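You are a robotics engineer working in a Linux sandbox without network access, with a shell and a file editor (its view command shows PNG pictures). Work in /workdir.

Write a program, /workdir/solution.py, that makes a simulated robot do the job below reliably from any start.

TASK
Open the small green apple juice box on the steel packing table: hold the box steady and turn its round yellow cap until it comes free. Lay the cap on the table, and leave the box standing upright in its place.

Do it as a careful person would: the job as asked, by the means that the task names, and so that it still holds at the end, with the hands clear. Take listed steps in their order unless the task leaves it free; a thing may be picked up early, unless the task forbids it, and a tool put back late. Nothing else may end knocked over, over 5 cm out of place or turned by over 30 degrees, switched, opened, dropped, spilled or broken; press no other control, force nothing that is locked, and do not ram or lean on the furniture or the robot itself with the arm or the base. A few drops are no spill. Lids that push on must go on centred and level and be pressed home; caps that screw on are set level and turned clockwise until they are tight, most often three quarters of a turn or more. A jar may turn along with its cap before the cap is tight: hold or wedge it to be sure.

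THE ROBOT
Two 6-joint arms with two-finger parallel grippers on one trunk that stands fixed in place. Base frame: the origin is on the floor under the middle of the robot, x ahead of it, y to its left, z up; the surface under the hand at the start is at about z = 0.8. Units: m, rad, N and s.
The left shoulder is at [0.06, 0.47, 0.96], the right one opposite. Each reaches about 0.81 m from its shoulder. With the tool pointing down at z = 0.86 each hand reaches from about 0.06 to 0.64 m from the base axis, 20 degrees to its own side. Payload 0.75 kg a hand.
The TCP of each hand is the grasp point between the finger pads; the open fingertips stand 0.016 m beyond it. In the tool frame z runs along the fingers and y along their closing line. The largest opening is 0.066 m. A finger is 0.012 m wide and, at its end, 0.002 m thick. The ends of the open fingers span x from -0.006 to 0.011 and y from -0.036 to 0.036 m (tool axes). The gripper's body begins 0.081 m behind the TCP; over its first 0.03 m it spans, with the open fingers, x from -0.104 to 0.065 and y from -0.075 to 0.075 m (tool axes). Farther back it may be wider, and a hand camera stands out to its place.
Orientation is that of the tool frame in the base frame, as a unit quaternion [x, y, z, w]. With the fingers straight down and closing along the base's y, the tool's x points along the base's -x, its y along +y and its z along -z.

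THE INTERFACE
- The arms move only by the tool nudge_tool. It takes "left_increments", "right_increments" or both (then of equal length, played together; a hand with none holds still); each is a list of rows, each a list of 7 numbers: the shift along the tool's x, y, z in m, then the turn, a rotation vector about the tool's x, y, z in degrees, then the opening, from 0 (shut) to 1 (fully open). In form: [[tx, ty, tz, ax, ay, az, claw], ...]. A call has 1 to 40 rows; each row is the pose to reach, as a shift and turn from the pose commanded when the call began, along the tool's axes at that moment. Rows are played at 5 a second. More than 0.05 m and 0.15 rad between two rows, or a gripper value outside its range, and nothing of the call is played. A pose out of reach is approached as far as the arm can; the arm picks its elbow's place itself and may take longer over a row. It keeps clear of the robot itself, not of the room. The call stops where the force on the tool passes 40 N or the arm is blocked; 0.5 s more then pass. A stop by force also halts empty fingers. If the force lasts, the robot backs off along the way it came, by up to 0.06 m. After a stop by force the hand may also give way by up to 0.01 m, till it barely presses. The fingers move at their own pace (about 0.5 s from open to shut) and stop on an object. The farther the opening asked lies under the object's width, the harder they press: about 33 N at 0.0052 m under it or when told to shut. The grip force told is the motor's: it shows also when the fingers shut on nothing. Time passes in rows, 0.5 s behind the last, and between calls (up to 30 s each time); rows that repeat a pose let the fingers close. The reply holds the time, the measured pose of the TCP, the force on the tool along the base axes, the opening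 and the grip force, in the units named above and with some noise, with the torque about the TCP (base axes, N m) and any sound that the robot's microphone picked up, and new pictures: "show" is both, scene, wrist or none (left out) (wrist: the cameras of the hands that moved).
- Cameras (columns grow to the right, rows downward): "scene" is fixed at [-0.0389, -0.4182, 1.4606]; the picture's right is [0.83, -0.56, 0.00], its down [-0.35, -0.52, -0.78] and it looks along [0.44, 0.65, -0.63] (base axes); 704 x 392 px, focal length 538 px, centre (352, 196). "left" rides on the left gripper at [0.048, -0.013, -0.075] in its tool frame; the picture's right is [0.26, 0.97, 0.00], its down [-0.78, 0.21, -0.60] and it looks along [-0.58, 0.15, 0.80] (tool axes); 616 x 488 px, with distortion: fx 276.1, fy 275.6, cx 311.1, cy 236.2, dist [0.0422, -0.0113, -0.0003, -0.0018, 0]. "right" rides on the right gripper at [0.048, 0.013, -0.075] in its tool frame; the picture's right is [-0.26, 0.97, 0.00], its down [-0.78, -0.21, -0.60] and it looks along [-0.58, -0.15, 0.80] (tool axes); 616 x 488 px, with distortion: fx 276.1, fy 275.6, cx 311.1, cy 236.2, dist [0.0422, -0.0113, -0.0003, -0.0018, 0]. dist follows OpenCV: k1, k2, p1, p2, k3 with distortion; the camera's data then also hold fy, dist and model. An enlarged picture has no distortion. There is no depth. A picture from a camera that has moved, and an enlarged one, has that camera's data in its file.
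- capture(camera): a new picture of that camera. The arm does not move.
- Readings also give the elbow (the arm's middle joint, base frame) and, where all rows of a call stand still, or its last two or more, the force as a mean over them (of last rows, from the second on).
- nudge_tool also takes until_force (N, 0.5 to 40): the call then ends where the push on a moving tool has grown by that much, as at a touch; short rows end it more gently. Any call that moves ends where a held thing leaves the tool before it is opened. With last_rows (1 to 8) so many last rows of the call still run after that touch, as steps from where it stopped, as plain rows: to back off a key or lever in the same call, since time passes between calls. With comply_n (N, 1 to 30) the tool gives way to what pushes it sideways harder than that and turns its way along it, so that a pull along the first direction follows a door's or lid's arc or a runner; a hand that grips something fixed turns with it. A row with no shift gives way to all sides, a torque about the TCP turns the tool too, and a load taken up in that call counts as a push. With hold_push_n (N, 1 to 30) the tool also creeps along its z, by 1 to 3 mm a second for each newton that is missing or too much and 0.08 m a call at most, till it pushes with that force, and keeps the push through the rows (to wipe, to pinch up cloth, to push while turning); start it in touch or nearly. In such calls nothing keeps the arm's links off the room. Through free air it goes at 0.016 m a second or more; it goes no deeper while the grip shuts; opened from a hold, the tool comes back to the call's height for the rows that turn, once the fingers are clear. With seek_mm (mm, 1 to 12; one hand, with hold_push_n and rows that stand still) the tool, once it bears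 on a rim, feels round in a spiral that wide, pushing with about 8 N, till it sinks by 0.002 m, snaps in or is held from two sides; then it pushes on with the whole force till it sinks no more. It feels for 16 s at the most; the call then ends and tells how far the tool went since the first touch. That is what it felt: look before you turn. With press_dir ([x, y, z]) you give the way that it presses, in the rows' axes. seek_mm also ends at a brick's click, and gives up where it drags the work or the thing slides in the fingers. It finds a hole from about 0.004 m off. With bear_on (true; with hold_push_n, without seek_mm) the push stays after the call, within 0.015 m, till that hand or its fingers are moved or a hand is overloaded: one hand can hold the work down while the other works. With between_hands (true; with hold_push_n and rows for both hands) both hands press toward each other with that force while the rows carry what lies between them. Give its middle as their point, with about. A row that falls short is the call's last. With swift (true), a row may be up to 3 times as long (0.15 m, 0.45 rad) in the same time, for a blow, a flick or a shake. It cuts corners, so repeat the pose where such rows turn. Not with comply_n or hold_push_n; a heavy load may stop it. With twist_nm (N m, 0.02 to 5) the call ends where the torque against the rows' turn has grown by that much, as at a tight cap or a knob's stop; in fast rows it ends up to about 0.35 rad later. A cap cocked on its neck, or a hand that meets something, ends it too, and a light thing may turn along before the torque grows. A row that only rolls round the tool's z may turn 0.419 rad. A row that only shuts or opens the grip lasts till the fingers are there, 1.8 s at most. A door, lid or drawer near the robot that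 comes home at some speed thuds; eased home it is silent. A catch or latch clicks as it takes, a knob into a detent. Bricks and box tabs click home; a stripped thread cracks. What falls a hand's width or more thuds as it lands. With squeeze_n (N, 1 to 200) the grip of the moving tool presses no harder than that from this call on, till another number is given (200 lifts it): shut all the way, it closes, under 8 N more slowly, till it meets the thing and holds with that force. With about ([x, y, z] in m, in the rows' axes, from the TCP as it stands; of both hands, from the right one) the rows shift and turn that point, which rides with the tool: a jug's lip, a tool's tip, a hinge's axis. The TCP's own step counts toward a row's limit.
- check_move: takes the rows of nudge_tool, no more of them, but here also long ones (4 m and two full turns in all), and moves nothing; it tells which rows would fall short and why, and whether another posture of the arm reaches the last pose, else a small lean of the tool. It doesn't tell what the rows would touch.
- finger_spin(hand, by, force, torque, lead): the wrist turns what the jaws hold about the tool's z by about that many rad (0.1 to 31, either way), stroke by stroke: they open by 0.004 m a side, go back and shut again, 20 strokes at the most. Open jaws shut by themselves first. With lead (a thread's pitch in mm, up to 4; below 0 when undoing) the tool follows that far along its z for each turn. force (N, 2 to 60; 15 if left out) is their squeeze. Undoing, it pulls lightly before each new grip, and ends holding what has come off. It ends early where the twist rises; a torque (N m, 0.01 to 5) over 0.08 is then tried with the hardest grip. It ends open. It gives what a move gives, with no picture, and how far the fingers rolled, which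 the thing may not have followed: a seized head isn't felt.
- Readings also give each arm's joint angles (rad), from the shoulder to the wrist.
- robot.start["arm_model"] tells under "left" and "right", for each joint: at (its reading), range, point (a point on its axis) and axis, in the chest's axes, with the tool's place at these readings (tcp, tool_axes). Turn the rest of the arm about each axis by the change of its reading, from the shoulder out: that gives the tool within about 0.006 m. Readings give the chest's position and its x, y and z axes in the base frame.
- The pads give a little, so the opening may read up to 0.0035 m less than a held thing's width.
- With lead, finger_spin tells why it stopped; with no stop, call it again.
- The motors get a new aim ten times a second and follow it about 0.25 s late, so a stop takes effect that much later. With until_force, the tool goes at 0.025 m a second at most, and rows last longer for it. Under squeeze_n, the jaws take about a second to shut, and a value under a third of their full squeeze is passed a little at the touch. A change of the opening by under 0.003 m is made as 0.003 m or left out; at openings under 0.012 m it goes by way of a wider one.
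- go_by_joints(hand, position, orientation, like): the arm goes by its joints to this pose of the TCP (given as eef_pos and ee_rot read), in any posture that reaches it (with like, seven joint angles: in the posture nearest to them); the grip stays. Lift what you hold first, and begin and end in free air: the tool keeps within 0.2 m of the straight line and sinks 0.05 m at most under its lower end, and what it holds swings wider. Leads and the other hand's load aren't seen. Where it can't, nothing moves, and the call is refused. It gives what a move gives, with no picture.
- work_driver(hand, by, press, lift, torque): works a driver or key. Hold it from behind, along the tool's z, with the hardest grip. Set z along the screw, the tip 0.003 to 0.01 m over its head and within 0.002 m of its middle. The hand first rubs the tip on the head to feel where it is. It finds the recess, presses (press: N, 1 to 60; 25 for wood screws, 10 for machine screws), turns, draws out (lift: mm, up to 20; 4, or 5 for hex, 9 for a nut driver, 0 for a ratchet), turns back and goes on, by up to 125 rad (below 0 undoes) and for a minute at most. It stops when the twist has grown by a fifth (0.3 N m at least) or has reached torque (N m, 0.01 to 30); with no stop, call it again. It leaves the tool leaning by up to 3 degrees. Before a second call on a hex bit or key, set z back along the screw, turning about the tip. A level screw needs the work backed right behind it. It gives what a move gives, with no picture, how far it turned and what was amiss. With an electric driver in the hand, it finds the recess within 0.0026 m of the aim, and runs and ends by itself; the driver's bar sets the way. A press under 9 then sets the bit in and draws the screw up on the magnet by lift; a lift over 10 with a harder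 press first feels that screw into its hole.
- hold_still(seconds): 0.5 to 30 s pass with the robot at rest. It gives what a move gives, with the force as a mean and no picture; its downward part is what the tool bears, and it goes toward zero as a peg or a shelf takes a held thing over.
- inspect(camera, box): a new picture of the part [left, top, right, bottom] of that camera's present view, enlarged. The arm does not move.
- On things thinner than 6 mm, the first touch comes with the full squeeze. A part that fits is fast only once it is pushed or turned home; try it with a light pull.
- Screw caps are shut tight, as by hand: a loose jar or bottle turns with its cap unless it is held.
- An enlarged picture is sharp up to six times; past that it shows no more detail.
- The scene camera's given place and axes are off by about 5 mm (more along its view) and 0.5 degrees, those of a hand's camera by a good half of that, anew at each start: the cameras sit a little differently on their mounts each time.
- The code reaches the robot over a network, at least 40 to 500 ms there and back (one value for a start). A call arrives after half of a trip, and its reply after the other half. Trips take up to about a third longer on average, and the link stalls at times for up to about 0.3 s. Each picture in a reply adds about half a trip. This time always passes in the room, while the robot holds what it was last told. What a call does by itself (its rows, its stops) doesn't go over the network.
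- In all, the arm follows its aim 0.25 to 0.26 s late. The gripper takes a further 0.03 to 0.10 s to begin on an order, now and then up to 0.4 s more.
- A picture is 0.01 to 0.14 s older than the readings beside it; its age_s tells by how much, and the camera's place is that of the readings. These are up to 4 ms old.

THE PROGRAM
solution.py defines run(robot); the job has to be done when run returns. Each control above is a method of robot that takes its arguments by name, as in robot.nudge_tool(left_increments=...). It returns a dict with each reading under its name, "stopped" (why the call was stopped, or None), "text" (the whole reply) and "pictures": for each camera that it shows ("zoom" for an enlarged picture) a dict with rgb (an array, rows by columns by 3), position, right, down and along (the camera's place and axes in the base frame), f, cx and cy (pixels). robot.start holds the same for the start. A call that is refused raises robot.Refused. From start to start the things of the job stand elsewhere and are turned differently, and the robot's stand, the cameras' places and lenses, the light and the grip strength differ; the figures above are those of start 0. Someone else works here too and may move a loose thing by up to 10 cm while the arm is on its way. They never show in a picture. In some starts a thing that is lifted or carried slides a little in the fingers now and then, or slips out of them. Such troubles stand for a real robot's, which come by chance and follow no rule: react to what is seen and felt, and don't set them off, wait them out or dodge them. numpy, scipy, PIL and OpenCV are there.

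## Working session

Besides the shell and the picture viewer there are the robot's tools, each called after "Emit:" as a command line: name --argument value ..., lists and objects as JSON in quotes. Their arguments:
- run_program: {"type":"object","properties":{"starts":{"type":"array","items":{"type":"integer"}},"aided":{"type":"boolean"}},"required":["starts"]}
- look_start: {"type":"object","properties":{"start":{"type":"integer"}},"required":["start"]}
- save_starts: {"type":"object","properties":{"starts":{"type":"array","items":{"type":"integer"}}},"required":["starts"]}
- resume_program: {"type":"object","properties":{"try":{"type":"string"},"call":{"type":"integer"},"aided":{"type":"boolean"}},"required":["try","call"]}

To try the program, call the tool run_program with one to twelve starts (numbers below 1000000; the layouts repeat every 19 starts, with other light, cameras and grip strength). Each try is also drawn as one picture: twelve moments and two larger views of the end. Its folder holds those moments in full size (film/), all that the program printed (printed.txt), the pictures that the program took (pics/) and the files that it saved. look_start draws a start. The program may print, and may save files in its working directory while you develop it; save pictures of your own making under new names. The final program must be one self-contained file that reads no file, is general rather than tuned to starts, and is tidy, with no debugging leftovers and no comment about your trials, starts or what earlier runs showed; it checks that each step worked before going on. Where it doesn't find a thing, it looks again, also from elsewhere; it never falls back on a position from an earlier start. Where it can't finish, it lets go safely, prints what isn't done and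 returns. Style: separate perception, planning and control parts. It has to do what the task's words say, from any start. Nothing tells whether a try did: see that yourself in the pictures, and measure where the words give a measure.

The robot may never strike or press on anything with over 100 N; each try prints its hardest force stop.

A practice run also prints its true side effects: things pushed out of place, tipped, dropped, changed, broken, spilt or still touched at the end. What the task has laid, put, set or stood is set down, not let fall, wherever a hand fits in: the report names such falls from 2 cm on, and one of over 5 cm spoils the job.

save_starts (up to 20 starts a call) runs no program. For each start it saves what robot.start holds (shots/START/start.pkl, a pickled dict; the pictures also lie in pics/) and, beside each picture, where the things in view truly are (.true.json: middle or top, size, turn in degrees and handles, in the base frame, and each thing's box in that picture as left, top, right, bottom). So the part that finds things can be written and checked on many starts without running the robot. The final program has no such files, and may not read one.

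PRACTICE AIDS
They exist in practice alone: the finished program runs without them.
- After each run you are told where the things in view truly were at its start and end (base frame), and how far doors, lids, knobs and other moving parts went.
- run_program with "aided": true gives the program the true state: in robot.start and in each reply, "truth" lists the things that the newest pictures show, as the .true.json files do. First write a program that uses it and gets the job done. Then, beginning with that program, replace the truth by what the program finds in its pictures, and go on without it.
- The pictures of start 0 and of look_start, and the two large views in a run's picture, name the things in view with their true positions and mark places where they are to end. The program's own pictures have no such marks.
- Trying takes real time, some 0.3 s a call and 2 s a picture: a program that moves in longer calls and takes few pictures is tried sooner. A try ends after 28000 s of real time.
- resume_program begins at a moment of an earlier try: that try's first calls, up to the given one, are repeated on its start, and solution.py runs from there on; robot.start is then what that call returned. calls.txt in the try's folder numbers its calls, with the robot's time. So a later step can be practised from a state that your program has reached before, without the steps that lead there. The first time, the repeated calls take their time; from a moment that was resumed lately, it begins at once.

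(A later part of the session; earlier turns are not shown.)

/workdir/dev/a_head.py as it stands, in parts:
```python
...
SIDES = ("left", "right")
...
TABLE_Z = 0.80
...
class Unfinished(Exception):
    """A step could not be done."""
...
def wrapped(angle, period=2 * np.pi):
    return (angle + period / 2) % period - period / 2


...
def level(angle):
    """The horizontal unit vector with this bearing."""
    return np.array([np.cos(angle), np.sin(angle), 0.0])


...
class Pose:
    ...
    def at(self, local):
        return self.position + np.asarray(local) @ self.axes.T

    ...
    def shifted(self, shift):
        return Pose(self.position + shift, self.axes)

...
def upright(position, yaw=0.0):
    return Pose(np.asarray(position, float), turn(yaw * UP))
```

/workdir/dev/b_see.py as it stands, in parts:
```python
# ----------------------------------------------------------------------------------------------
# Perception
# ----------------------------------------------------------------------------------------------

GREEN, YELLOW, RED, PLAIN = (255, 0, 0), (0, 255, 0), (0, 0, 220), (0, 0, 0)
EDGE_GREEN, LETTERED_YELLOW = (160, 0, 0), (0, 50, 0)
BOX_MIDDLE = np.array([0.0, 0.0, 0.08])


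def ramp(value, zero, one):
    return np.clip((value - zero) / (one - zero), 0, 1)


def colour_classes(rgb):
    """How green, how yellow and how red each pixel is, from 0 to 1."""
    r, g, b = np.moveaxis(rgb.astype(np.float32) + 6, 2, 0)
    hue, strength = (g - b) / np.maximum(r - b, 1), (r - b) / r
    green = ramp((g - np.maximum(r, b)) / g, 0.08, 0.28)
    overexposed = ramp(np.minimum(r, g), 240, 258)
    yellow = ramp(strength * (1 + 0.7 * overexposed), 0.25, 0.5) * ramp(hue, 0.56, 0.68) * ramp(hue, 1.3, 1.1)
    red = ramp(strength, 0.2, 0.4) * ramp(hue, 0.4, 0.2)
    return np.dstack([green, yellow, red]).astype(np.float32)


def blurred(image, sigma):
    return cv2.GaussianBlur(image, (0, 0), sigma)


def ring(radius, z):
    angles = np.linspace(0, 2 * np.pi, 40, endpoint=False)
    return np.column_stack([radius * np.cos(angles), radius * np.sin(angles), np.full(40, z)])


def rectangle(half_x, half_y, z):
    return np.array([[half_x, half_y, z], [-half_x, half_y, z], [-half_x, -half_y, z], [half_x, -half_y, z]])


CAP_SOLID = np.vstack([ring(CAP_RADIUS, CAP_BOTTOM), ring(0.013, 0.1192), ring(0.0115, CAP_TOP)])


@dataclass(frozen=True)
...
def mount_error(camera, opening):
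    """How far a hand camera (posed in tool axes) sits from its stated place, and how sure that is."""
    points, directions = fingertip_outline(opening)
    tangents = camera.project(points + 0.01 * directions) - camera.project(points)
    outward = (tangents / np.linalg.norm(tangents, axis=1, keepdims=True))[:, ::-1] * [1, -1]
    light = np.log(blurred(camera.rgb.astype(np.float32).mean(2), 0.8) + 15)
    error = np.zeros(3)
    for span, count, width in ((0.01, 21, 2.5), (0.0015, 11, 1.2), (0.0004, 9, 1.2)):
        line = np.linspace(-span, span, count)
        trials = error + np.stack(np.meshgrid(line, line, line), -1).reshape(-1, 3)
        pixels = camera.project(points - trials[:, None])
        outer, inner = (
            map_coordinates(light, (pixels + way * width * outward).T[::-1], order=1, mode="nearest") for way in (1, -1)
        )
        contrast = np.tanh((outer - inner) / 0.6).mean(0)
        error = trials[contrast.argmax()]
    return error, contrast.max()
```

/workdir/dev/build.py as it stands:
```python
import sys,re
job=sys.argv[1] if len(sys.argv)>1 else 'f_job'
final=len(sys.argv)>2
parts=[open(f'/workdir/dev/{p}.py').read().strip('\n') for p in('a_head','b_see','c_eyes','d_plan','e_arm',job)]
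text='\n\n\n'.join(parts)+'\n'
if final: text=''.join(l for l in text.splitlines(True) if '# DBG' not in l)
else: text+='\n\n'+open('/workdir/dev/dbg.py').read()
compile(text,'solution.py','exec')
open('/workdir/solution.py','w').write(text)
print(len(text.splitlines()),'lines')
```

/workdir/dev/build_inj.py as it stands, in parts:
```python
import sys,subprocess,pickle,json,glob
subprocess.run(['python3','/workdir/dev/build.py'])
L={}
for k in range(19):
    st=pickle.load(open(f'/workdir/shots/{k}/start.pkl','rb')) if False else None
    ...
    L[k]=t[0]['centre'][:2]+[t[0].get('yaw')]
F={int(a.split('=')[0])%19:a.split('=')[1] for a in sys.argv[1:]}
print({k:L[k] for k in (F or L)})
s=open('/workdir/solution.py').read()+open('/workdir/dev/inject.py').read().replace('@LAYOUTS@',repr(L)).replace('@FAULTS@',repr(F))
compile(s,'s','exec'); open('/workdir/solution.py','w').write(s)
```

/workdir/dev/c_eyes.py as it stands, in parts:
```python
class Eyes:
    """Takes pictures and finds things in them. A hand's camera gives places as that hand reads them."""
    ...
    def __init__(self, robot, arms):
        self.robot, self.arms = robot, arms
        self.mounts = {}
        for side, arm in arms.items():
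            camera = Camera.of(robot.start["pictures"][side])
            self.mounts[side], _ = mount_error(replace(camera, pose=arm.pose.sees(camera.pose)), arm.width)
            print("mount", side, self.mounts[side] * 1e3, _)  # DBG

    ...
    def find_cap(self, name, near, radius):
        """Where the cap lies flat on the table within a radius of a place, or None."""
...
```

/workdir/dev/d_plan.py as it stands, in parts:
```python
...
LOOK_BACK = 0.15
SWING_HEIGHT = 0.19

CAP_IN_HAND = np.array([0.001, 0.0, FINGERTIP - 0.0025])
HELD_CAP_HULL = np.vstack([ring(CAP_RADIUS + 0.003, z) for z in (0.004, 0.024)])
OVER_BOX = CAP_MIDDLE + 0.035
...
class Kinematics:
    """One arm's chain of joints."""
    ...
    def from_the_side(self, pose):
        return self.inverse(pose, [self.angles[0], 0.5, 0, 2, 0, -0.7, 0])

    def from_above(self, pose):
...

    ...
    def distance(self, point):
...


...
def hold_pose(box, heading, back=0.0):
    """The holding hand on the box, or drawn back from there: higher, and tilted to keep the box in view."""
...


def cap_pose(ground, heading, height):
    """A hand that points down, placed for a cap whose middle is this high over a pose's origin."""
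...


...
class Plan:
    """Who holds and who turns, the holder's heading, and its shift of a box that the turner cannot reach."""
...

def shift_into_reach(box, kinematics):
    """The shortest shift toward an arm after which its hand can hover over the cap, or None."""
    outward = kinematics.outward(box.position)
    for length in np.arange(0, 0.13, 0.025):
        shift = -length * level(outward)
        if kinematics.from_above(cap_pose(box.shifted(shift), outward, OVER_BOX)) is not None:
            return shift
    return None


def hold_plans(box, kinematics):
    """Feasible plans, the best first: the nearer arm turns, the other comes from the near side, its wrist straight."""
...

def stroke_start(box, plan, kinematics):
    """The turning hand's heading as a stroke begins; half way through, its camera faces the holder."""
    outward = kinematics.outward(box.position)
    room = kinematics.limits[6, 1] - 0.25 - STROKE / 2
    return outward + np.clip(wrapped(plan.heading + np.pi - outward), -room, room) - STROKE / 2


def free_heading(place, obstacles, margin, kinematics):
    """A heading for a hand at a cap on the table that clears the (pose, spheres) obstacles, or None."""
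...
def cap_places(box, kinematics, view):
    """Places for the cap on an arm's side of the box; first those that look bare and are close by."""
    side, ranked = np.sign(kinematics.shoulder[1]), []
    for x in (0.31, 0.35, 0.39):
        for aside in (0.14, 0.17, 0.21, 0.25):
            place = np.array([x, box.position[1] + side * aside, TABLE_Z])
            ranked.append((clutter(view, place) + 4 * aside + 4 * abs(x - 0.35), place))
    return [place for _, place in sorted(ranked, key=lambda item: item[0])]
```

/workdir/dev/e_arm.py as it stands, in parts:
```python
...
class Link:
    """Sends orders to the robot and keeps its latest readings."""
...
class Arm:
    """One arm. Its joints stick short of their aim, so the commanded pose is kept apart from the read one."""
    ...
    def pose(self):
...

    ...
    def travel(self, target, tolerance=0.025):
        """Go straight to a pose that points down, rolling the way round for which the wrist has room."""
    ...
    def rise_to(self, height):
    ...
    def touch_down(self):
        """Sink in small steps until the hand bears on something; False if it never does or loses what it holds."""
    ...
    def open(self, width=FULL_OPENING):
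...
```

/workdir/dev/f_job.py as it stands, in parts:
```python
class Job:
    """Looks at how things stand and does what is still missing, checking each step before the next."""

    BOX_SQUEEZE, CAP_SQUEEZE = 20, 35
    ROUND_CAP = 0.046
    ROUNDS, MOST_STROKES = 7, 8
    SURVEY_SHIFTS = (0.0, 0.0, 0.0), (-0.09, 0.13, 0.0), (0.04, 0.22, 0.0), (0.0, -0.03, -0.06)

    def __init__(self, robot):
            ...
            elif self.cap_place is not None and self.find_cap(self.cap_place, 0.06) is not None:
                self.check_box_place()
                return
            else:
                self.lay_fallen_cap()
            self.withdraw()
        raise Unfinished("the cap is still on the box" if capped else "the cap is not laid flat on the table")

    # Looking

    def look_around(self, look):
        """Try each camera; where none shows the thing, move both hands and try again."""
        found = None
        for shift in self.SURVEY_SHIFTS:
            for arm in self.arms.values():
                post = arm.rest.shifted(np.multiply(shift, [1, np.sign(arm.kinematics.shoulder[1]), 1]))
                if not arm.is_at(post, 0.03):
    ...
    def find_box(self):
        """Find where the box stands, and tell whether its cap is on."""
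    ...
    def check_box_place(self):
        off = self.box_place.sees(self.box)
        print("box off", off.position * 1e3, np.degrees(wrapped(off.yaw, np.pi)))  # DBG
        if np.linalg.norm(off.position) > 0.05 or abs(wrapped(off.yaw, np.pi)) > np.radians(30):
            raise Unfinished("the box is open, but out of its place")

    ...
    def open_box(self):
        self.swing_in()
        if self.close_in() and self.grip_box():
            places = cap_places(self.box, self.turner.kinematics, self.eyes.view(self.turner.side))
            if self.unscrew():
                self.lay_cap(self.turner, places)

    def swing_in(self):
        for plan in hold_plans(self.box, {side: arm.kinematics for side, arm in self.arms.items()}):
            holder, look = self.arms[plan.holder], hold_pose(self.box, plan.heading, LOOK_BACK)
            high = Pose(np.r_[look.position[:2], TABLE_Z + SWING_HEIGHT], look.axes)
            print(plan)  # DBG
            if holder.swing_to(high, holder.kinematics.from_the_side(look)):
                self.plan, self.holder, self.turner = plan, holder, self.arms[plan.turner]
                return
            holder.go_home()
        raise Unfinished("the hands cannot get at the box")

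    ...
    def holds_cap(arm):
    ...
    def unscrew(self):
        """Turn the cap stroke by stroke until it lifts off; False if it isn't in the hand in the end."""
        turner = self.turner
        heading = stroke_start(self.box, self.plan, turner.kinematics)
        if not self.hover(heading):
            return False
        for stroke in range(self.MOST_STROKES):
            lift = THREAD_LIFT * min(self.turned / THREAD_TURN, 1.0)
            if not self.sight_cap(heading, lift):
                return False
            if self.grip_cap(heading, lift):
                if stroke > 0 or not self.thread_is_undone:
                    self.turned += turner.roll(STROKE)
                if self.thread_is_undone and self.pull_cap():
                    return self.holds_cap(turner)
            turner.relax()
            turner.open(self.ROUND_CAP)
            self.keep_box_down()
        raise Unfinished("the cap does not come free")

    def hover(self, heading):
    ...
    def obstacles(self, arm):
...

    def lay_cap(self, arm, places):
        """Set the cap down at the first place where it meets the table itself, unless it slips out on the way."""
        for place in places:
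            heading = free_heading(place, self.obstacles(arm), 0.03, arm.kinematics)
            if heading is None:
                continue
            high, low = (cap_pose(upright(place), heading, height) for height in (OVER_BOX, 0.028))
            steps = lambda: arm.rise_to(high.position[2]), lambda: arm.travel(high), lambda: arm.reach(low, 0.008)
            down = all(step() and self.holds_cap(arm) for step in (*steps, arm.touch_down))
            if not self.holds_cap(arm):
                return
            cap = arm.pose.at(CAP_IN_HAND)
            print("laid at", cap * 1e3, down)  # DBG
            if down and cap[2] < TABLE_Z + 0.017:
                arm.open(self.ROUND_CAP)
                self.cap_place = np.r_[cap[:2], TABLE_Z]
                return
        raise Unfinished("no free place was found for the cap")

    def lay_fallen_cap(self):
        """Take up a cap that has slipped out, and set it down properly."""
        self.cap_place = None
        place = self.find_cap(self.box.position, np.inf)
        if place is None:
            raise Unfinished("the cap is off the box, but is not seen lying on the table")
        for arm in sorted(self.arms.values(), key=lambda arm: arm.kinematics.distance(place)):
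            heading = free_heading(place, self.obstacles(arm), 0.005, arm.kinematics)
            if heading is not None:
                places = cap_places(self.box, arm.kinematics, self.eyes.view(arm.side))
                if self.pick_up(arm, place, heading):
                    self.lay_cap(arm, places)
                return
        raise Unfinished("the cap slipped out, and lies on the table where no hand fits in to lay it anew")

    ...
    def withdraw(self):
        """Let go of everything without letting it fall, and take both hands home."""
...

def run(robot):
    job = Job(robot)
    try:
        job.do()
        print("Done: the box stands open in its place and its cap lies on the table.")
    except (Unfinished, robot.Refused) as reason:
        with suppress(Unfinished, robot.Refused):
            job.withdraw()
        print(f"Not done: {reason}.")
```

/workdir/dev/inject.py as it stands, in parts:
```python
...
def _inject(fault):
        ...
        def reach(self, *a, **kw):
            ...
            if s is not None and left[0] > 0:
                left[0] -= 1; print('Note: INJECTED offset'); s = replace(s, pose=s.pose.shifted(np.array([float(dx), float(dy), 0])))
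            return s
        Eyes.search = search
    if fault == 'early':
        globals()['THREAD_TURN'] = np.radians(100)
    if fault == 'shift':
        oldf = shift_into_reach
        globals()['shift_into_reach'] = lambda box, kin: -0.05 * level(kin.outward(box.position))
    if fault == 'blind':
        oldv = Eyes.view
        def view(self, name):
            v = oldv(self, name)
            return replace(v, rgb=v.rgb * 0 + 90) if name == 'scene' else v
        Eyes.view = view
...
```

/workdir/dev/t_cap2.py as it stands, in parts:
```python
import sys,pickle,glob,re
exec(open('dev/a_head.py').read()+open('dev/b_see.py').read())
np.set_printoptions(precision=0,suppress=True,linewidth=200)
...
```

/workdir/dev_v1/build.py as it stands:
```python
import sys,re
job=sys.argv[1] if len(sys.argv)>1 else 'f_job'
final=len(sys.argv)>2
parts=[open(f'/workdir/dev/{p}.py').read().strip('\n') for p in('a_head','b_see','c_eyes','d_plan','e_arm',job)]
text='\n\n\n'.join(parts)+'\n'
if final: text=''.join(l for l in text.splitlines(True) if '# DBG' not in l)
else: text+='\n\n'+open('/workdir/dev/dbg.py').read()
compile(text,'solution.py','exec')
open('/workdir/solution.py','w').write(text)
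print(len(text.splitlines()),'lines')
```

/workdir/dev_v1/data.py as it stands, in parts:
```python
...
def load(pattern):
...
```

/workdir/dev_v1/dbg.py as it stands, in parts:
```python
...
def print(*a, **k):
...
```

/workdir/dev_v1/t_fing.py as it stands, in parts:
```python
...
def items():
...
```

```bash
cd /workdir; cp -r dev dev_v2; python3 - <<'EOF'
def sub(f,a,b):
    s=open(f).read(); assert s.count(a)==1,(f,a,s.count(a)); open(f,'w').write(s.replace(a,b))
def between(f,a,b,new):
    s=open(f).read(); i=s.index(a); j=s.index(b,i); open(f,'w').write(s[:i]+new+s[j:])

f='dev/b_see.py'
sub(f,'''    """How far a hand camera (posed in tool axes) sits from its stated place, and how sure that is."""''','''    """How far a hand camera (posed in tool axes) sits from its stated place, going by the fingertips."""''')
sub(f,'    return error, contrast.max()','    return error if contrast.max() > 0.4 else np.zeros(3)')
f='dev/c_eyes.py'
sub(f,'self.mounts[side], _ = mount_error','self.mounts[side] = mount_error')
sub(f,'self.mounts[side] * 1e3, _)','self.mounts[side] * 1e3)')

f='dev/f_job.py'
between(f,'class Job:','    # Looking','''# ----------------------------------------------------------------------------------------------
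# The job
# ----------------------------------------------------------------------------------------------


class Job:
    """Looks at how things stand and does what is still missing, checking each step before the next."""

    BOX_SQUEEZE, CAP_SQUEEZE = 20, 35
    ROUND_CAP = 0.046
    ROUNDS, MOST_STROKES = 7, 8
    SURVEY_SHIFTS = (0.0, 0.0, 0.0), (-0.09, 0.13, 0.0), (0.04, 0.22, 0.0), (0.0, -0.03, -0.06)
    OPENING = "opening the box and laying its cap on the table"
    LAYING = "laying the cap on the table"
    LEAVING = "leaving the box upright in its place"

    def __init__(self, robot):
        self.link = Link(robot)
        self.arms = {side: Arm(self.link, side) for side in SIDES}
        self.eyes = Eyes(robot, self.arms)
        self.plan = self.holder = self.turner = None
        self.box = self.box_from_above = self.box_place = self.cap_place = None
        self.held_at, self.way_back, self.turned = None, [], 0.0
        self.missing = self.OPENING

    def do(self):
        for _ in range(self.ROUNDS):
            capped = self.find_box()
            if capped:
                self.missing = self.OPENING
                self.open_box()
            elif self.cap_place is None or self.find_cap(self.cap_place, 0.06) is None:
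                self.missing = self.LAYING
                self.lay_fallen_cap()
            else:
                self.missing = self.LEAVING
                self.check_box_place()
                return
            self.withdraw()
        raise Unfinished("repeated attempts failed")

''')
sub(f,'"the box is open, but out of its place"','"the box has shifted or turned too far"')
sub(f,'''            if self.unscrew():
                self.lay_cap''','''            if self.unscrew():
                self.missing = self.LAYING
                self.lay_cap''')
between(f,'    def lay_cap(','    def lay_fallen_cap','''    def lay_cap(self, arm, places):
        """Set the cap down at the first place where it meets the table itself, unless it slips out on the way."""
        for place in places:
            heading = free_heading(place, self.obstacles(arm), 0.03, arm.kinematics)
            on_table = heading is not None and self.carry_down(arm, place, heading)
            if not self.holds_cap(arm):
                return
            if on_table:
                self.cap_place = np.r_[arm.pose.at(CAP_IN_HAND)[:2], TABLE_Z]
                print("laid at", arm.pose.at(CAP_IN_HAND) * 1e3)  # DBG
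                arm.open(self.ROUND_CAP)
                self.missing = self.LEAVING
                return
        raise Unfinished("no free place was found for the cap")

    def carry_down(self, arm, place, heading):
        high, low = (cap_pose(upright(place), heading, height) for height in (OVER_BOX, 0.028))
        if not (arm.rise_to(high.position[2]) and arm.travel(high) and self.holds_cap(arm)):
            return False
        if not (arm.reach(low, 0.008) and self.holds_cap(arm) and arm.touch_down()):
            return False
        return arm.pose.at(CAP_IN_HAND)[2] < TABLE_Z + 0.017

''')
sub(f,'"the cap slipped out, and lies on the table where no hand fits in to lay it anew"','"the cap slipped out, and lies where no hand fits in to take it up again"')
between(f,'def run(robot):','        print(f"Not done','''def run(robot):
    job = Job(robot)
    try:
        job.do()
        print("Done: the box stands open in its place and its cap lies on the table.")
    except (Unfinished, robot.Refused, np.linalg.LinAlgError, cv2.error) as reason:
        with suppress(Unfinished, robot.Refused):
            job.withdraw()
''')
sub(f,'print(f"Not done: {reason}.")','print(f"Not done: {job.missing} ({reason}).")')
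EOF
cat > dev/t_plans.py <<'EOF'
import sys,pickle,glob,json
L={0: [0.319, -0.011, -63.0], 1: [0.339, -0.035, -162.0], 2: [0.453, 0.08, -12.0], 3: [0.424, 0.078, -153.0], 4: [0.35, 0.116, -170.0], 5: [0.398, 0.092, -99.0], 6: [0.24, 0.132, 85.0], 7: [0.382, -0.19, -42.0], 8: [0.241, 0.058, 73.0], 9: [0.371, -0.053, 110.0], 10: [0.424, 0.099, -36.0], 11: [0.429, -0.131, -52.0], 12: [0.391, 0.129, 70.0], 13: [0.338, -0.115, -137.0], 14: [0.37, -0.074, -5.0], 15: [0.445, -0.107, 45.0], 16: [0.333, -0.132, 176.0], 17: [0.432, 0.06, -106.0], 18: [0.39, -0.03, -54.0]}
exec(open('dev/a_head.py').read()+open('dev/b_see.py').read()+open('dev/d_plan.py').read())
st=pickle.load(open('runs/010_start2/log.pkl','rb'))[0][2]
K={h:Kinematics(st,h) for h in SIDES}
rng=np.random.default_rng(0)
import collections
for k,(x,y,a) in L.items():
    c=collections.Counter()
    for _ in range(25):
        P=hold_plans(upright([x+rng.normal(0,.008),y+rng.normal(0,.008),.8],np.radians(a+rng.normal(0,1.5))),K)
        c[(P[0].holder,int(np.round(wrapped(np.round((P[0].heading-np.radians(a))/(np.pi/2))*np.pi/2+np.radians(a))*180/np.pi)),round(float(np.linalg.norm(P[0].shift)),3)) if P else None]+=1
    print(k,(x,y,a),dict(c))
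EOF
OMP_NUM_THREADS=1 timeout 550 python3 dev/t_plans.py
```

```text
0 (0.319, -0.011, -63.0) {('left', -63, 0.0): 25}
1 (0.339, -0.035, -162.0) {('left', -72, 0.0): 25}
2 (0.453, 0.08, -12.0) {('right', 78, 0.0): 22, ('right', 78, 0.025): 3}
3 (0.424, 0.078, -153.0) {('right', 27, 0.0): 25}
4 (0.35, 0.116, -170.0) {('right', 10, 0.0): 3, ('right', 100, 0.0): 22}
5 (0.398, 0.092, -99.0) {('right', 81, 0.0): 25}
6 (0.24, 0.132, 85.0) {('right', 85, 0.0): 25}
7 (0.382, -0.19, -42.0) {('left', -42, 0.0): 25}
8 (0.241, 0.058, 73.0) {('right', 73, 0.0): 25}
9 (0.371, -0.053, 110.0) {('left', -70, 0.0): 25}
10 (0.424, 0.099, -36.0) {('right', 54, 0.0): 25}
11 (0.429, -0.131, -52.0) {('left', -52, 0.0): 25}
12 (0.391, 0.129, 70.0) {('right', 70, 0.0): 25}
13 (0.338, -0.115, -137.0) {('left', -47, 0.0): 25}
14 (0.37, -0.074, -5.0) {('left', -95, 0.0): 25}
15 (0.445, -0.107, 45.0) {('left', -45, 0.0): 25}
16 (0.333, -0.132, 176.0) {('left', -94, 0.0): 25}
17 (0.432, 0.06, -106.0) {('right', 74, 0.0): 25}
18 (0.39, -0.03, -54.0) {('left', -54, 0.0): 25}
```

```bash
cd /workdir; cat > dev/t_dist.py <<'EOF'
import sys,pickle,glob,numpy as np
for d in sorted(glob.glob('runs/01[0-9]_start*')):
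    try: L=pickle.load(open(d+'/log.pkl','rb'))
    except Exception: continue
    out=[]
    for n,k,r in L:
        if k.get('squeeze_n') in (35,16,20) and len(out)<2:
            s='left' if 'left_increments' in k else 'right'
            p=np.array(r[s+'_eef_pos']); sh=np.array([.06,.47 if s=='left' else -.47]); out.append('%s %.3f el %.2f'%(s[0],np.hypot(*(p[:2]-sh)),r[s+'_joint angles'][3]))
    if len(out)==2 and (float(out[1].split()[1])>0.53 or float(out[0].split()[1])>0.7): print(d,out)
EOF
timeout 550 python3 dev/t_dist.py; grep -c . runs/017_start2016/debug.txt; sed -n 14,45p runs/017_start2016/debug.txt | cut -c1-220
```

```text
runs/010_start17 ['r 0.646 el 1.57', 'l 0.553 el 0.73']
runs/010_start18 ['l 0.593 el 1.89', 'r 0.551 el 0.77']
runs/010_start2 ['r 0.675 el 1.38', 'l 0.558 el 1.03']
runs/010_start3 ['r 0.669 el 1.35', 'l 0.532 el 0.93']
runs/010_start7 ['l 0.732 el 1.05', 'r 0.425 el 1.66']
runs/011_start102 ['l 0.730 el 1.04', 'r 0.428 el 1.60']
runs/011_start106 ['l 0.701 el 1.36', 'r 0.504 el 1.23']
runs/011_start112 ['r 0.646 el 1.56', 'l 0.553 el 0.77']
runs/012_start102 ['l 0.728 el 1.06', 'r 0.429 el 1.62']
runs/012_start17 ['r 0.646 el 1.57', 'l 0.555 el 0.69']
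runs/013_start18 ['l 0.595 el 1.88', 'r 0.552 el 0.79']
runs/014_start18 ['l 0.594 el 1.88', 'r 0.548 el 0.77']
runs/017_start2013 ['l 0.598 el 1.87', 'r 0.548 el 0.83']
runs/017_start2016 ['r 0.673 el 1.38', 'l 0.560 el 0.86']
runs/017_start2017 ['r 0.668 el 1.38', 'l 0.532 el 0.95']
runs/017_start2021 ['l 0.731 el 1.04', 'r 0.429 el 1.61']
101
box in hand [-0.8 -0.4  5.1]
   #13 t14.8 nudge r n1  p[442.5  83.9 863.7] F[-3.8 -4.1  0. ] M[0.14, 0.04, -0.02] w66.1 g0 q6 0.65 
   #14 t16.8 nudge r n3 {'squeeze_n': 20} p[442.7  83.8 864.8] F[-4.3 -3.8 -0.1] M[0.28, -0.01, 0.05] w46.4 g20 q6 0.65 
   #15 t17.7 nudge r n1  p[443.8  85.  864.5] F[-13.3 -13.6  11.8] M[-0.41, 0.17, -0.14] w46.4 g20 q6 0.63 
   #17 t19.4 nudge l n2  p[ 282.8  214.5 1153.9] F[ 3.6 -2.6  4.5] M[0.27, 0.35, 0.0] w46.1 g0 q6 0.85 
   #18 t21.8 nudge l n8  p[ 403.8  139.  1028.2] F[-15.7  14.2  -6.6] M[0.39, 0.25, 0.03] w46.1 g0 q6 0.00 
track left #19: mid [459.7  69.4 890.8] yaw 170.3 lean [-0.4  1.1] match 0.99 moved [ -1.2 -14.2  10.8] deg [-1.1 -0.4 -0.3]
   #20 t26.4 nudge l n16  p[456.6  69.7 978.8] F[-20.5  21.8  -8.6] M[-0.27, -0.21, 0.02] w46.1 g0 q6 -2.00 
top left #22: mid [457.5  61.8 882.7] yaw 169.9 lean [-1.7  4. ] match 1.00 moved [-2.1 -7.6 -8.1] deg [-3.  -1.3 -0.4]
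   #23 t28.5 nudge l n2  p[455.   65.1 928.1] F[ 23.7 -22.6   2.9] M[0.26, 0.12, -0.01] w46.1 g0 q6 -2.00 
   #24 t29.4 nudge l n1  p[455.8  63.5 945.8] F[ 0.5  0.7 -5.2] M[-0.24, -0.37, 0.0] w46.1 g0 q6 -2.00 
   #25 t30.5 nudge l n1  p[455.8  64.4 936.4] F[ 18.  -17.9   5.2] M[0.24, 0.38, -0.03] w46.1 g0 q6 -2.00 
top left #27: mid [453.   66.6 881.9] yaw 170.2 lean [-2.3  3.5] match 1.00 moved [-4.5  4.8 -0.8] deg [ 0.5 -0.6  0.3]
   #28 t32.4 nudge l n1  p[450.4  70.  922.9] F[ 23.5 -22.7   3. ] M[0.37, 0.18, -0.04] w46.1 g0 q6 -2.00 
   #29 t33.3 nudge l n1  p[448.5  68.8 933.7] F[-4.6  4.7 -7.9] M[-0.24, -0.33, 0.06] w46.1 g0 q6 -2.00 
   #30 t34.3 nudge l n1  p[451.5  68.8 930.2] F[ 22.7 -21.4   4. ] M[0.24, 0.37, -0.05] w46.1 g0 q6 -2.00 
   #31 t35.8 nudge l n3 {'squeeze_n': 35} p[452.   70.2 930.2] F[-3.2  3.3 -2. ] M[-0.48, -0.42, 0.0] w26.1 g33 q6 -2.00 
cap in hand [-1.   0.4 13. ]
   #32 t36.8 nudge l n1  p[451.3  71.1 930.5] F[-23.4  23.7  -8.8] M[-0.61, -0.47, 0.03] w26.1 g33 q6 -2.00 
   #33 t41.0 nudge l n17  p[453.1  71.5 931.5] F[-3.3  3.6  0. ] M[-0.06, -0.32, -0.04] w26.1 g33 q6 0.09 
   #34 t41.9 nudge l n1  p[452.1  72.3 931.4] F[-20.5  20.   -6.9] M[-0.56, -0.53, 0.01] w26.1 g34 q6 0.09 
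   #35 t43.3 nudge l n2  p[452.5  71.9 931.6] F[ 7.7 -6.5  0.4] M[0.34, 0.32, -0.03] w46.1 g0 q6 0.09 
   #36 t47.5 nudge l n17  p[449.4  69.4 941.8] F[-14.3  15.1  -7. ] M[-0.28, -0.31, 0.04] w46.1 g0 q6 -2.00 
top left #38: mid [452.2  68.1 882. ] yaw 170.1 lean [-2.1  4.1] match 1.00 moved [-0.5  1.9  0.1] deg [-0.1 -0.4  0.1]
   #39 t49.3 nudge l n1  p[450.5  72.3 929. ] F[ 15.6 -15.5   4.7] M[0.24, 0.36, -0.03] w46.1 g0 q6 -2.01 
   #40 t50.4 nudge l n1  p[449.6  72.5 934.6] F[-11.3  11.2  -5.7] M[-0.15, -0.2, 0.02] w46.1 g0 q6 -2.00 
   #41 t51.3 nudge l n1  p[449.5  70.4 931. ] F[ 14.5 -12.5   5.8] M[0.4, 0.24, -0.03] w46.1 g0 q6 -2.00 
   #42 t52.2 nudge l n1  p[448.9  71.  932.8] F[-14.3  14.6  -7.2] M[-0.27, -0.37, 0.02] w46.1 g0 q6 -2.00 
   #43 t53.8 nudge l n3 {'squeeze_n': 35} p[449.6  70.7 934.9] F[ 13.6 -13.6   6.4] M[0.45, 0.28, -0.04] w26.1 g33 q6 -2.00 
cap in hand [ 1.2 -0.6 16.1]
   #44 t54.7 nudge l n1  p[449.5  70.9 934.9] F[-9.1  9.5 -0.2] M[-0.39, -0.25, 0.04] w26.1 g33 q6 -2.00 
   #45 t58.9 nudge l n17  p[451.9  71.8 936. ] F[-0.8  1.8  0.1] M[-0.27, -0.46, -0.04] w26.1 g33 q6 0.08 
```

```bash
cd /workdir; python3 - <<'EOF'
def sub(f,a,b):
    s=open(f).read(); assert s.count(a)==1,(f,a,s.count(a)); open(f,'w').write(s.replace(a,b))
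def between(f,a,b,new):
    s=open(f).read(); i=s.index(a); j=s.index(b,i); open(f,'w').write(s[:i]+new+s[j:])
f='dev/d_plan.py'
between(f,'def shift_into_reach(','def stroke_start(','''def shift_into_reach(box, kinematics, spare):
    """The shortest shift toward an arm that lets its hand hover over the cap with reach to spare, or None."""
    outward = kinematics.outward(box.position)
    for length in np.arange(0, 0.13, 0.025):
        farthest = box.shifted((spare - length) * level(outward))
        if kinematics.from_above(cap_pose(farthest, outward, OVER_BOX)) is not None:
            return -length * level(outward)
    return None


def hold_plans(box, kinematics, spare):
    """Feasible plans, the best first: the nearer arm turns, the other comes from the near side, its wrist straight."""
    ranked = []
    for holder, turner in (SIDES, SIDES[::-1]):
        shift = shift_into_reach(box, kinematics[turner], spare)
        if shift is None:
            continue
        for heading in wrapped(box.yaw + np.arange(4) * np.pi / 2):
            aside = abs(wrapped(heading - 0.9 * kinematics[holder].outward(box.position)))
            look = hold_pose(box, heading, LOOK_BACK)
            poses = look, hold_pose(box, heading), hold_pose(box.shifted(shift), heading)
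            if aside < 1.3 and all(kinematics[holder].from_the_side(pose) is not None for pose in poses):
                overreach = max(0.0, look.position[0] - NEAR_STRIP[-1])
                cost = aside + 8 * kinematics[turner].distance(box.position) + 4 * overreach
                ranked.append((cost + 20 * np.linalg.norm(shift), Plan(holder, turner, heading, shift)))
    return [plan for _, plan in sorted(ranked, key=lambda item: item[0])]


''')
sub(f,'SWING_HEIGHT = 0.19\n','SWING_HEIGHT = 0.19\nNEAR_STRIP = np.array([0.31, 0.35, 0.39])  # Distances ahead at which the hands work with ease.\n')
sub(f,'for x in (0.31, 0.35, 0.39):','for x in NEAR_STRIP:')
sub(f,'abs(x - 0.35)','abs(x - NEAR_STRIP.mean())')
f='dev/f_job.py'
sub(f,'ROUNDS, MOST_STROKES = 7, 8','ROUNDS, MOST_STROKES = 7, 6')
sub(f,'''self.held_at, self.way_back, self.turned = None, [], 0.0
''','''self.held_at, self.way_back = None, []
        self.turned = self.spare_reach = 0.0
''')
sub(f,'''                self.lay_cap(self.turner, places)
''','''                self.lay_cap(self.turner, places)
            else:
                self.spare_reach = min(self.spare_reach + 0.02, 0.04)
''')
sub(f,'''        for plan in hold_plans(self.box, {side: arm.kinematics for side, arm in self.arms.items()}):
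''','''        kinematics = {side: arm.kinematics for side, arm in self.arms.items()}
        for plan in hold_plans(self.box, kinematics, self.spare_reach):
''')
sub(f,'''        raise Unfinished("the cap does not come free")
''','''        return False
''')
f='dev/inject.py'
sub(f,"lambda box, kin: -0.05 * level(kin.outward(box.position))","lambda box, kin, spare: -0.025 * level(kin.outward(box.position))")
sub(f,"    if fault == 'blind':","""    if fault == 'second':
        oldh = hold_plans
        globals()['hold_plans'] = lambda *a: oldh(*a)[1:]
    if fault == 'fail_once':
        oldg = Job.grip_cap
        Job.grip_cap = lambda self, *a: self.spare_reach > 0 and oldg(self, *a)
    if fault == 'blind':""")
EOF
sed -i 's/,K)$/,K,0)/' dev/t_plans.py; python3 dev/build_inj.py 2=shift 4=second 17=fail_once 18=early
```

```text
1344 lines
{2: [0.453, 0.08, -12.0], 4: [0.35, 0.116, -170.0], 17: [0.432, 0.06, -106.0], 18: [0.39, -0.03, -54.0]}
```

Emit:
run_program --starts '[2,4,17,18]' --aided true

```text
start 2: the program ran to its end; ended at 94 s after 81 calls; force stops 0; side effects: none; picture: runs/018_start2/film.png
truly, at the start (base frame, m): juice box middle [0.453, 0.08, 0.859], turned -12.0 degrees; lid middle [0.453, 0.08, 0.916], turned -12.0 degrees; tare key middle [0.517, 0.22, 0.841], slid to -0.0 (shut 0.0, open 0.002); marker pen middle [0.472, 0.3, 0.809], turned -90.0 degrees; rubber stamp middle [0.51, 0.12, 0.839], turned -90.0 degrees; void slip middle [0.51, -0.12, 0.8], its own corners [[0.468, -0.06, 0.8], [0.477, -0.185, 0.8], [0.552, -0.18, 0.8], [0.543, -0.055, 0.8]], 100% lying open; packing slip middle [0.52, 0.02, 0.8], turned -90.0 degrees; label roll middle [0.58, -0.1, 0.838], turned -90.0 degrees; parcel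 scale middle [0.638, 0.3, 0.826], turned -90.0 degrees; long parcel carton right flap middle [0.397, 0.661, 1.049], turned to 0.0 degrees (shut 90.0, open -10.0); print key middle [0.677, 0.005, 0.89], slid to -0.0 (shut 0.0, open 0.002)
truly, at the end (base frame, m): juice box middle [0.457, 0.077, 0.859], turned -13.0 degrees; lid middle [0.352, 0.254, 0.805], turned 1.0 degrees; tare key middle [0.517, 0.22, 0.841], slid to -0.0 (shut 0.0, open 0.002); marker pen middle [0.472, 0.3, 0.809], turned -90.0 degrees; rubber stamp middle [0.51, 0.12, 0.839], turned -90.0 degrees; void slip middle [0.51, -0.12, 0.8], its own corners [[0.468, -0.06, 0.8], [0.477, -0.185, 0.8], [0.552, -0.18, 0.8], [0.543, -0.055, 0.8]], 100% lying open; packing slip middle [0.52, 0.02, 0.8], turned -90.0 degrees; label roll middle [0.58, -0.1, 0.838], turned -90.0 degrees; parcel scale middle [0.638, 0.3, 0.826], turned -90.0 degrees; print key middle [0.677, 0.005, 0.89], slid to -0.0 (shut 0.0, open 0.002); long parcel carton right flap middle [0.397, 0.661, 1.049], turned to 0.0 degrees (shut 90.0, open -10.0)
truly, parts that move: tare key slides from 0 (shut) to 2 (open) mm: -0 at the start, -0 to -0 on the way, -0 at the end; long parcel carton right flap turns from 90 (shut) to -10 (open) degrees: 0 at the start, 0 to 0 on the way, 0 at the end; print key slides from 0 (shut) to 2 (open) mm: -0 at the start, -0 to -0 on the way, -0 at the end; printer lid turns from 0 (shut) to 100 (open) degrees: -0 at the start, -0 to -0 on the way, -0 at the end
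Note: fault shift
Done: the box stands open in its place and its cap lies on the table.

start 4: the program ran to its end; ended at 111 s after 79 calls; force stops 0; side effects: none; picture: runs/018_start4/film.png
truly, at the start (base frame, m): juice box middle [0.35, 0.116, 0.859], turned -170.0 degrees; lid middle [0.35, 0.116, 0.916], turned -170.0 degrees; packing slip middle [0.52, 0.02, 0.8], turned -90.0 degrees; marker pen middle [0.472, 0.3, 0.809], turned -90.0 degrees; void slip middle [0.51, -0.12, 0.8], its own corners [[0.468, -0.06, 0.8], [0.477, -0.185, 0.8], [0.552, -0.18, 0.8], [0.543, -0.055, 0.8]], 100% lying open; tare key middle [0.517, 0.22, 0.841], slid to -0.0 (shut 0.0, open 0.002); rubber stamp middle [0.51, 0.12, 0.839], turned -90.0 degrees; label roll middle [0.58, -0.1, 0.838], turned -90.0 degrees; print key middle [0.677, 0.005, 0.89], slid to -0.0 (shut 0.0, open 0.002); parcel scale middle [0.638, 0.3, 0.826], turned -90.0 degrees; nut bag middle [0.6, -0.28, 0.815]; label printer middle [0.727, 0.04, 0.844], turned -90.0 degrees; ink pad middle [0.715, -0.135, 0.808], turned -90.0 degrees; printer lid middle [0.763, 0.04, 0.903], turned to -0.0 degrees (shut 0.0, open 100.0); label roll middle [0.762, 0.04, 0.847], turned -90.0 degrees
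truly, at the end (base frame, m): juice box middle [0.347, 0.121, 0.859], turned -166.0 degrees; lid middle [0.349, 0.268, 0.805], turned -114.0 degrees; packing slip middle [0.52, 0.02, 0.8], turned -90.0 degrees; void slip middle [0.51, -0.12, 0.8], its own corners [[0.468, -0.06, 0.8], [0.477, -0.185, 0.8], [0.552, -0.18, 0.8], [0.543, -0.055, 0.8]], 100% lying open; rubber stamp middle [0.51, 0.12, 0.839], turned -90.0 degrees; marker pen middle [0.472, 0.3, 0.809], turned -90.0 degrees; tare key middle [0.517, 0.22, 0.841], slid to -0.0 (shut 0.0, open 0.002); label roll middle [0.58, -0.1, 0.838], turned -90.0 degrees; print key middle [0.677, 0.005, 0.89], slid to -0.0 (shut 0.0, open 0.002); parcel scale middle [0.638, 0.3, 0.826], turned -90.0 degrees; nut bag middle [0.6, -0.28, 0.815]; label printer middle [0.727, 0.04, 0.844], turned -90.0 degrees; ink pad middle [0.715, -0.135, 0.808], turned -90.0 degrees; printer lid middle [0.763, 0.04, 0.903], turned to -0.0 degrees (shut 0.0, open 100.0); label roll middle [0.762, 0.04, 0.847], turned -90.0 degrees
truly, parts that move: tare key slides from 0 (shut) to 2 (open) mm: -0 at the start, -0 to -0 on the way, -0 at the end; print key slides from 0 (shut) to 2 (open) mm: -0 at the start, -0 to -0 on the way, -0 at the end; printer lid turns from 0 (shut) to 100 (open) degrees: -0 at the start, -0 to -0 on the way, -0 at the end
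Note: fault second
Done: the box stands open in its place and its cap lies on the table.

start 17: the program ran to its end; ended at 189 s after 157 calls; force stops 0; side effects: none; picture: runs/018_start17/film.png
truly, at the start (base frame, m): juice box middle [0.432, 0.06, 0.859], turned -106.0 degrees; lid middle [0.432, 0.06, 0.916], turned -106.0 degrees; void slip middle [0.51, -0.12, 0.8], its own corners [[0.468, -0.06, 0.8], [0.477, -0.185, 0.8], [0.552, -0.18, 0.8], [0.543, -0.055, 0.8]], 100% lying open; tare key middle [0.517, 0.22, 0.841], slid to -0.0 (shut 0.0, open 0.002); packing slip middle [0.52, 0.02, 0.8], turned -90.0 degrees; rubber stamp middle [0.51, 0.12, 0.839], turned -90.0 degrees; marker pen middle [0.472, 0.3, 0.809], turned -90.0 degrees; label roll middle [0.58, -0.1, 0.838], turned -90.0 degrees; print key middle [0.677, 0.005, 0.89], slid to -0.0 (shut 0.0, open 0.002)
truly, at the end (base frame, m): juice box middle [0.441, 0.062, 0.859], turned -105.0 degrees; lid middle [0.352, 0.207, 0.805], turned -90.0 degrees; void slip middle [0.51, -0.12, 0.8], its own corners [[0.468, -0.06, 0.8], [0.477, -0.185, 0.8], [0.552, -0.18, 0.8], [0.543, -0.055, 0.8]], 100% lying open; packing slip middle [0.52, 0.02, 0.8], turned -90.0 degrees; tare key middle [0.517, 0.22, 0.841], slid to -0.0 (shut 0.0, open 0.002); label roll middle [0.58, -0.1, 0.838], turned -90.0 degrees; rubber stamp middle [0.51, 0.12, 0.839], turned -90.0 degrees; marker pen middle [0.472, 0.3, 0.809], turned -90.0 degrees; print key middle [0.677, 0.005, 0.89], slid to -0.0 (shut 0.0, open 0.002)
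truly, parts that move: tare key slides from 0 (shut) to 2 (open) mm: -0 at the start, -0 to -0 on the way, -0 at the end; print key slides from 0 (shut) to 2 (open) mm: -0 at the start, -0 to -0 on the way, -0 at the end; printer lid turns from 0 (shut) to 100 (open) degrees: -0 at the start, -0 to -0 on the way, -0 at the end
Note: fault fail_once
Done: the box stands open in its place and its cap lies on the table.

start 18: the program ran to its end; ended at 170 s after 117 calls; force stops 2, the hardest at 40 N; side effects: none; picture: runs/018_start18/film.png
truly, at the start (base frame, m): juice box middle [0.39, -0.03, 0.859], turned -54.0 degrees; lid middle [0.39, -0.03, 0.916], turned -54.0 degrees; rubber stamp middle [0.51, 0.17, 0.839], turned -90.0 degrees; packing slip middle [0.52, 0.07, 0.8], turned -90.0 degrees; tare key middle [0.517, 0.27, 0.841], slid to -0.0 (shut 0.0, open 0.002); void slip middle [0.51, -0.07, 0.8], its own corners [[0.468, -0.01, 0.8], [0.477, -0.135, 0.8], [0.552, -0.13, 0.8], [0.543, -0.005, 0.8]], 100% lying open; label roll middle [0.58, -0.05, 0.838], turned -90.0 degrees; marker pen middle [0.472, 0.35, 0.809], turned -90.0 degrees; print key middle [0.677, 0.055, 0.89], slid to -0.0 (shut 0.0, open 0.002); nut bag middle [0.6, -0.23, 0.815]; label printer middle [0.727, 0.09, 0.844], turned -90.0 degrees; parcel scale middle [0.638, 0.35, 0.826], turned -90.0 degrees; printer lid middle [0.763, 0.09, 0.903], turned to -0.0 degrees (shut 0.0, open 100.0)
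truly, at the end (base frame, m): juice box middle [0.395, -0.033, 0.859], turned -54.0 degrees; lid middle [0.345, -0.152, 0.805], turned 149.0 degrees; rubber stamp middle [0.51, 0.17, 0.839], turned -90.0 degrees; packing slip middle [0.52, 0.07, 0.8], turned -90.0 degrees; void slip middle [0.51, -0.07, 0.8], its own corners [[0.468, -0.01, 0.8], [0.477, -0.135, 0.8], [0.552, -0.13, 0.8], [0.543, -0.005, 0.8]], 100% lying open; marker pen middle [0.472, 0.35, 0.809], turned -90.0 degrees; label roll middle [0.58, -0.05, 0.838], turned -90.0 degrees; print key middle [0.677, 0.055, 0.89], slid to -0.0 (shut 0.0, open 0.002); nut bag middle [0.6, -0.23, 0.815]; label printer middle [0.727, 0.09, 0.844], turned -90.0 degrees; parcel scale middle [0.638, 0.35, 0.826], turned -90.0 degrees; printer lid middle [0.763, 0.09, 0.903], turned to -0.0 degrees (shut 0.0, open 100.0)
truly, parts that move: tare key slides from 0 (shut) to 2 (open) mm: -0 at the start, -0 to -0 on the way, -0 at the end; print key slides from 0 (shut) to 2 (open) mm: -0 at the start, -0 to -0 on the way, -0 at the end; printer lid turns from 0 (shut) to 100 (open) degrees: -0 at the start, -0 to -0 on the way, -0 at the end; tape gun roller turns from 0 (shut) to 360 (open) degrees: 0 at the start, 0 to 0 on the way, 0 at the end
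Note: fault early
Done: the box stands open in its place and its cap lies on the table.
```

```bash
cd /workdir; python3 dev/build.py
```

```text
1344 lines
```

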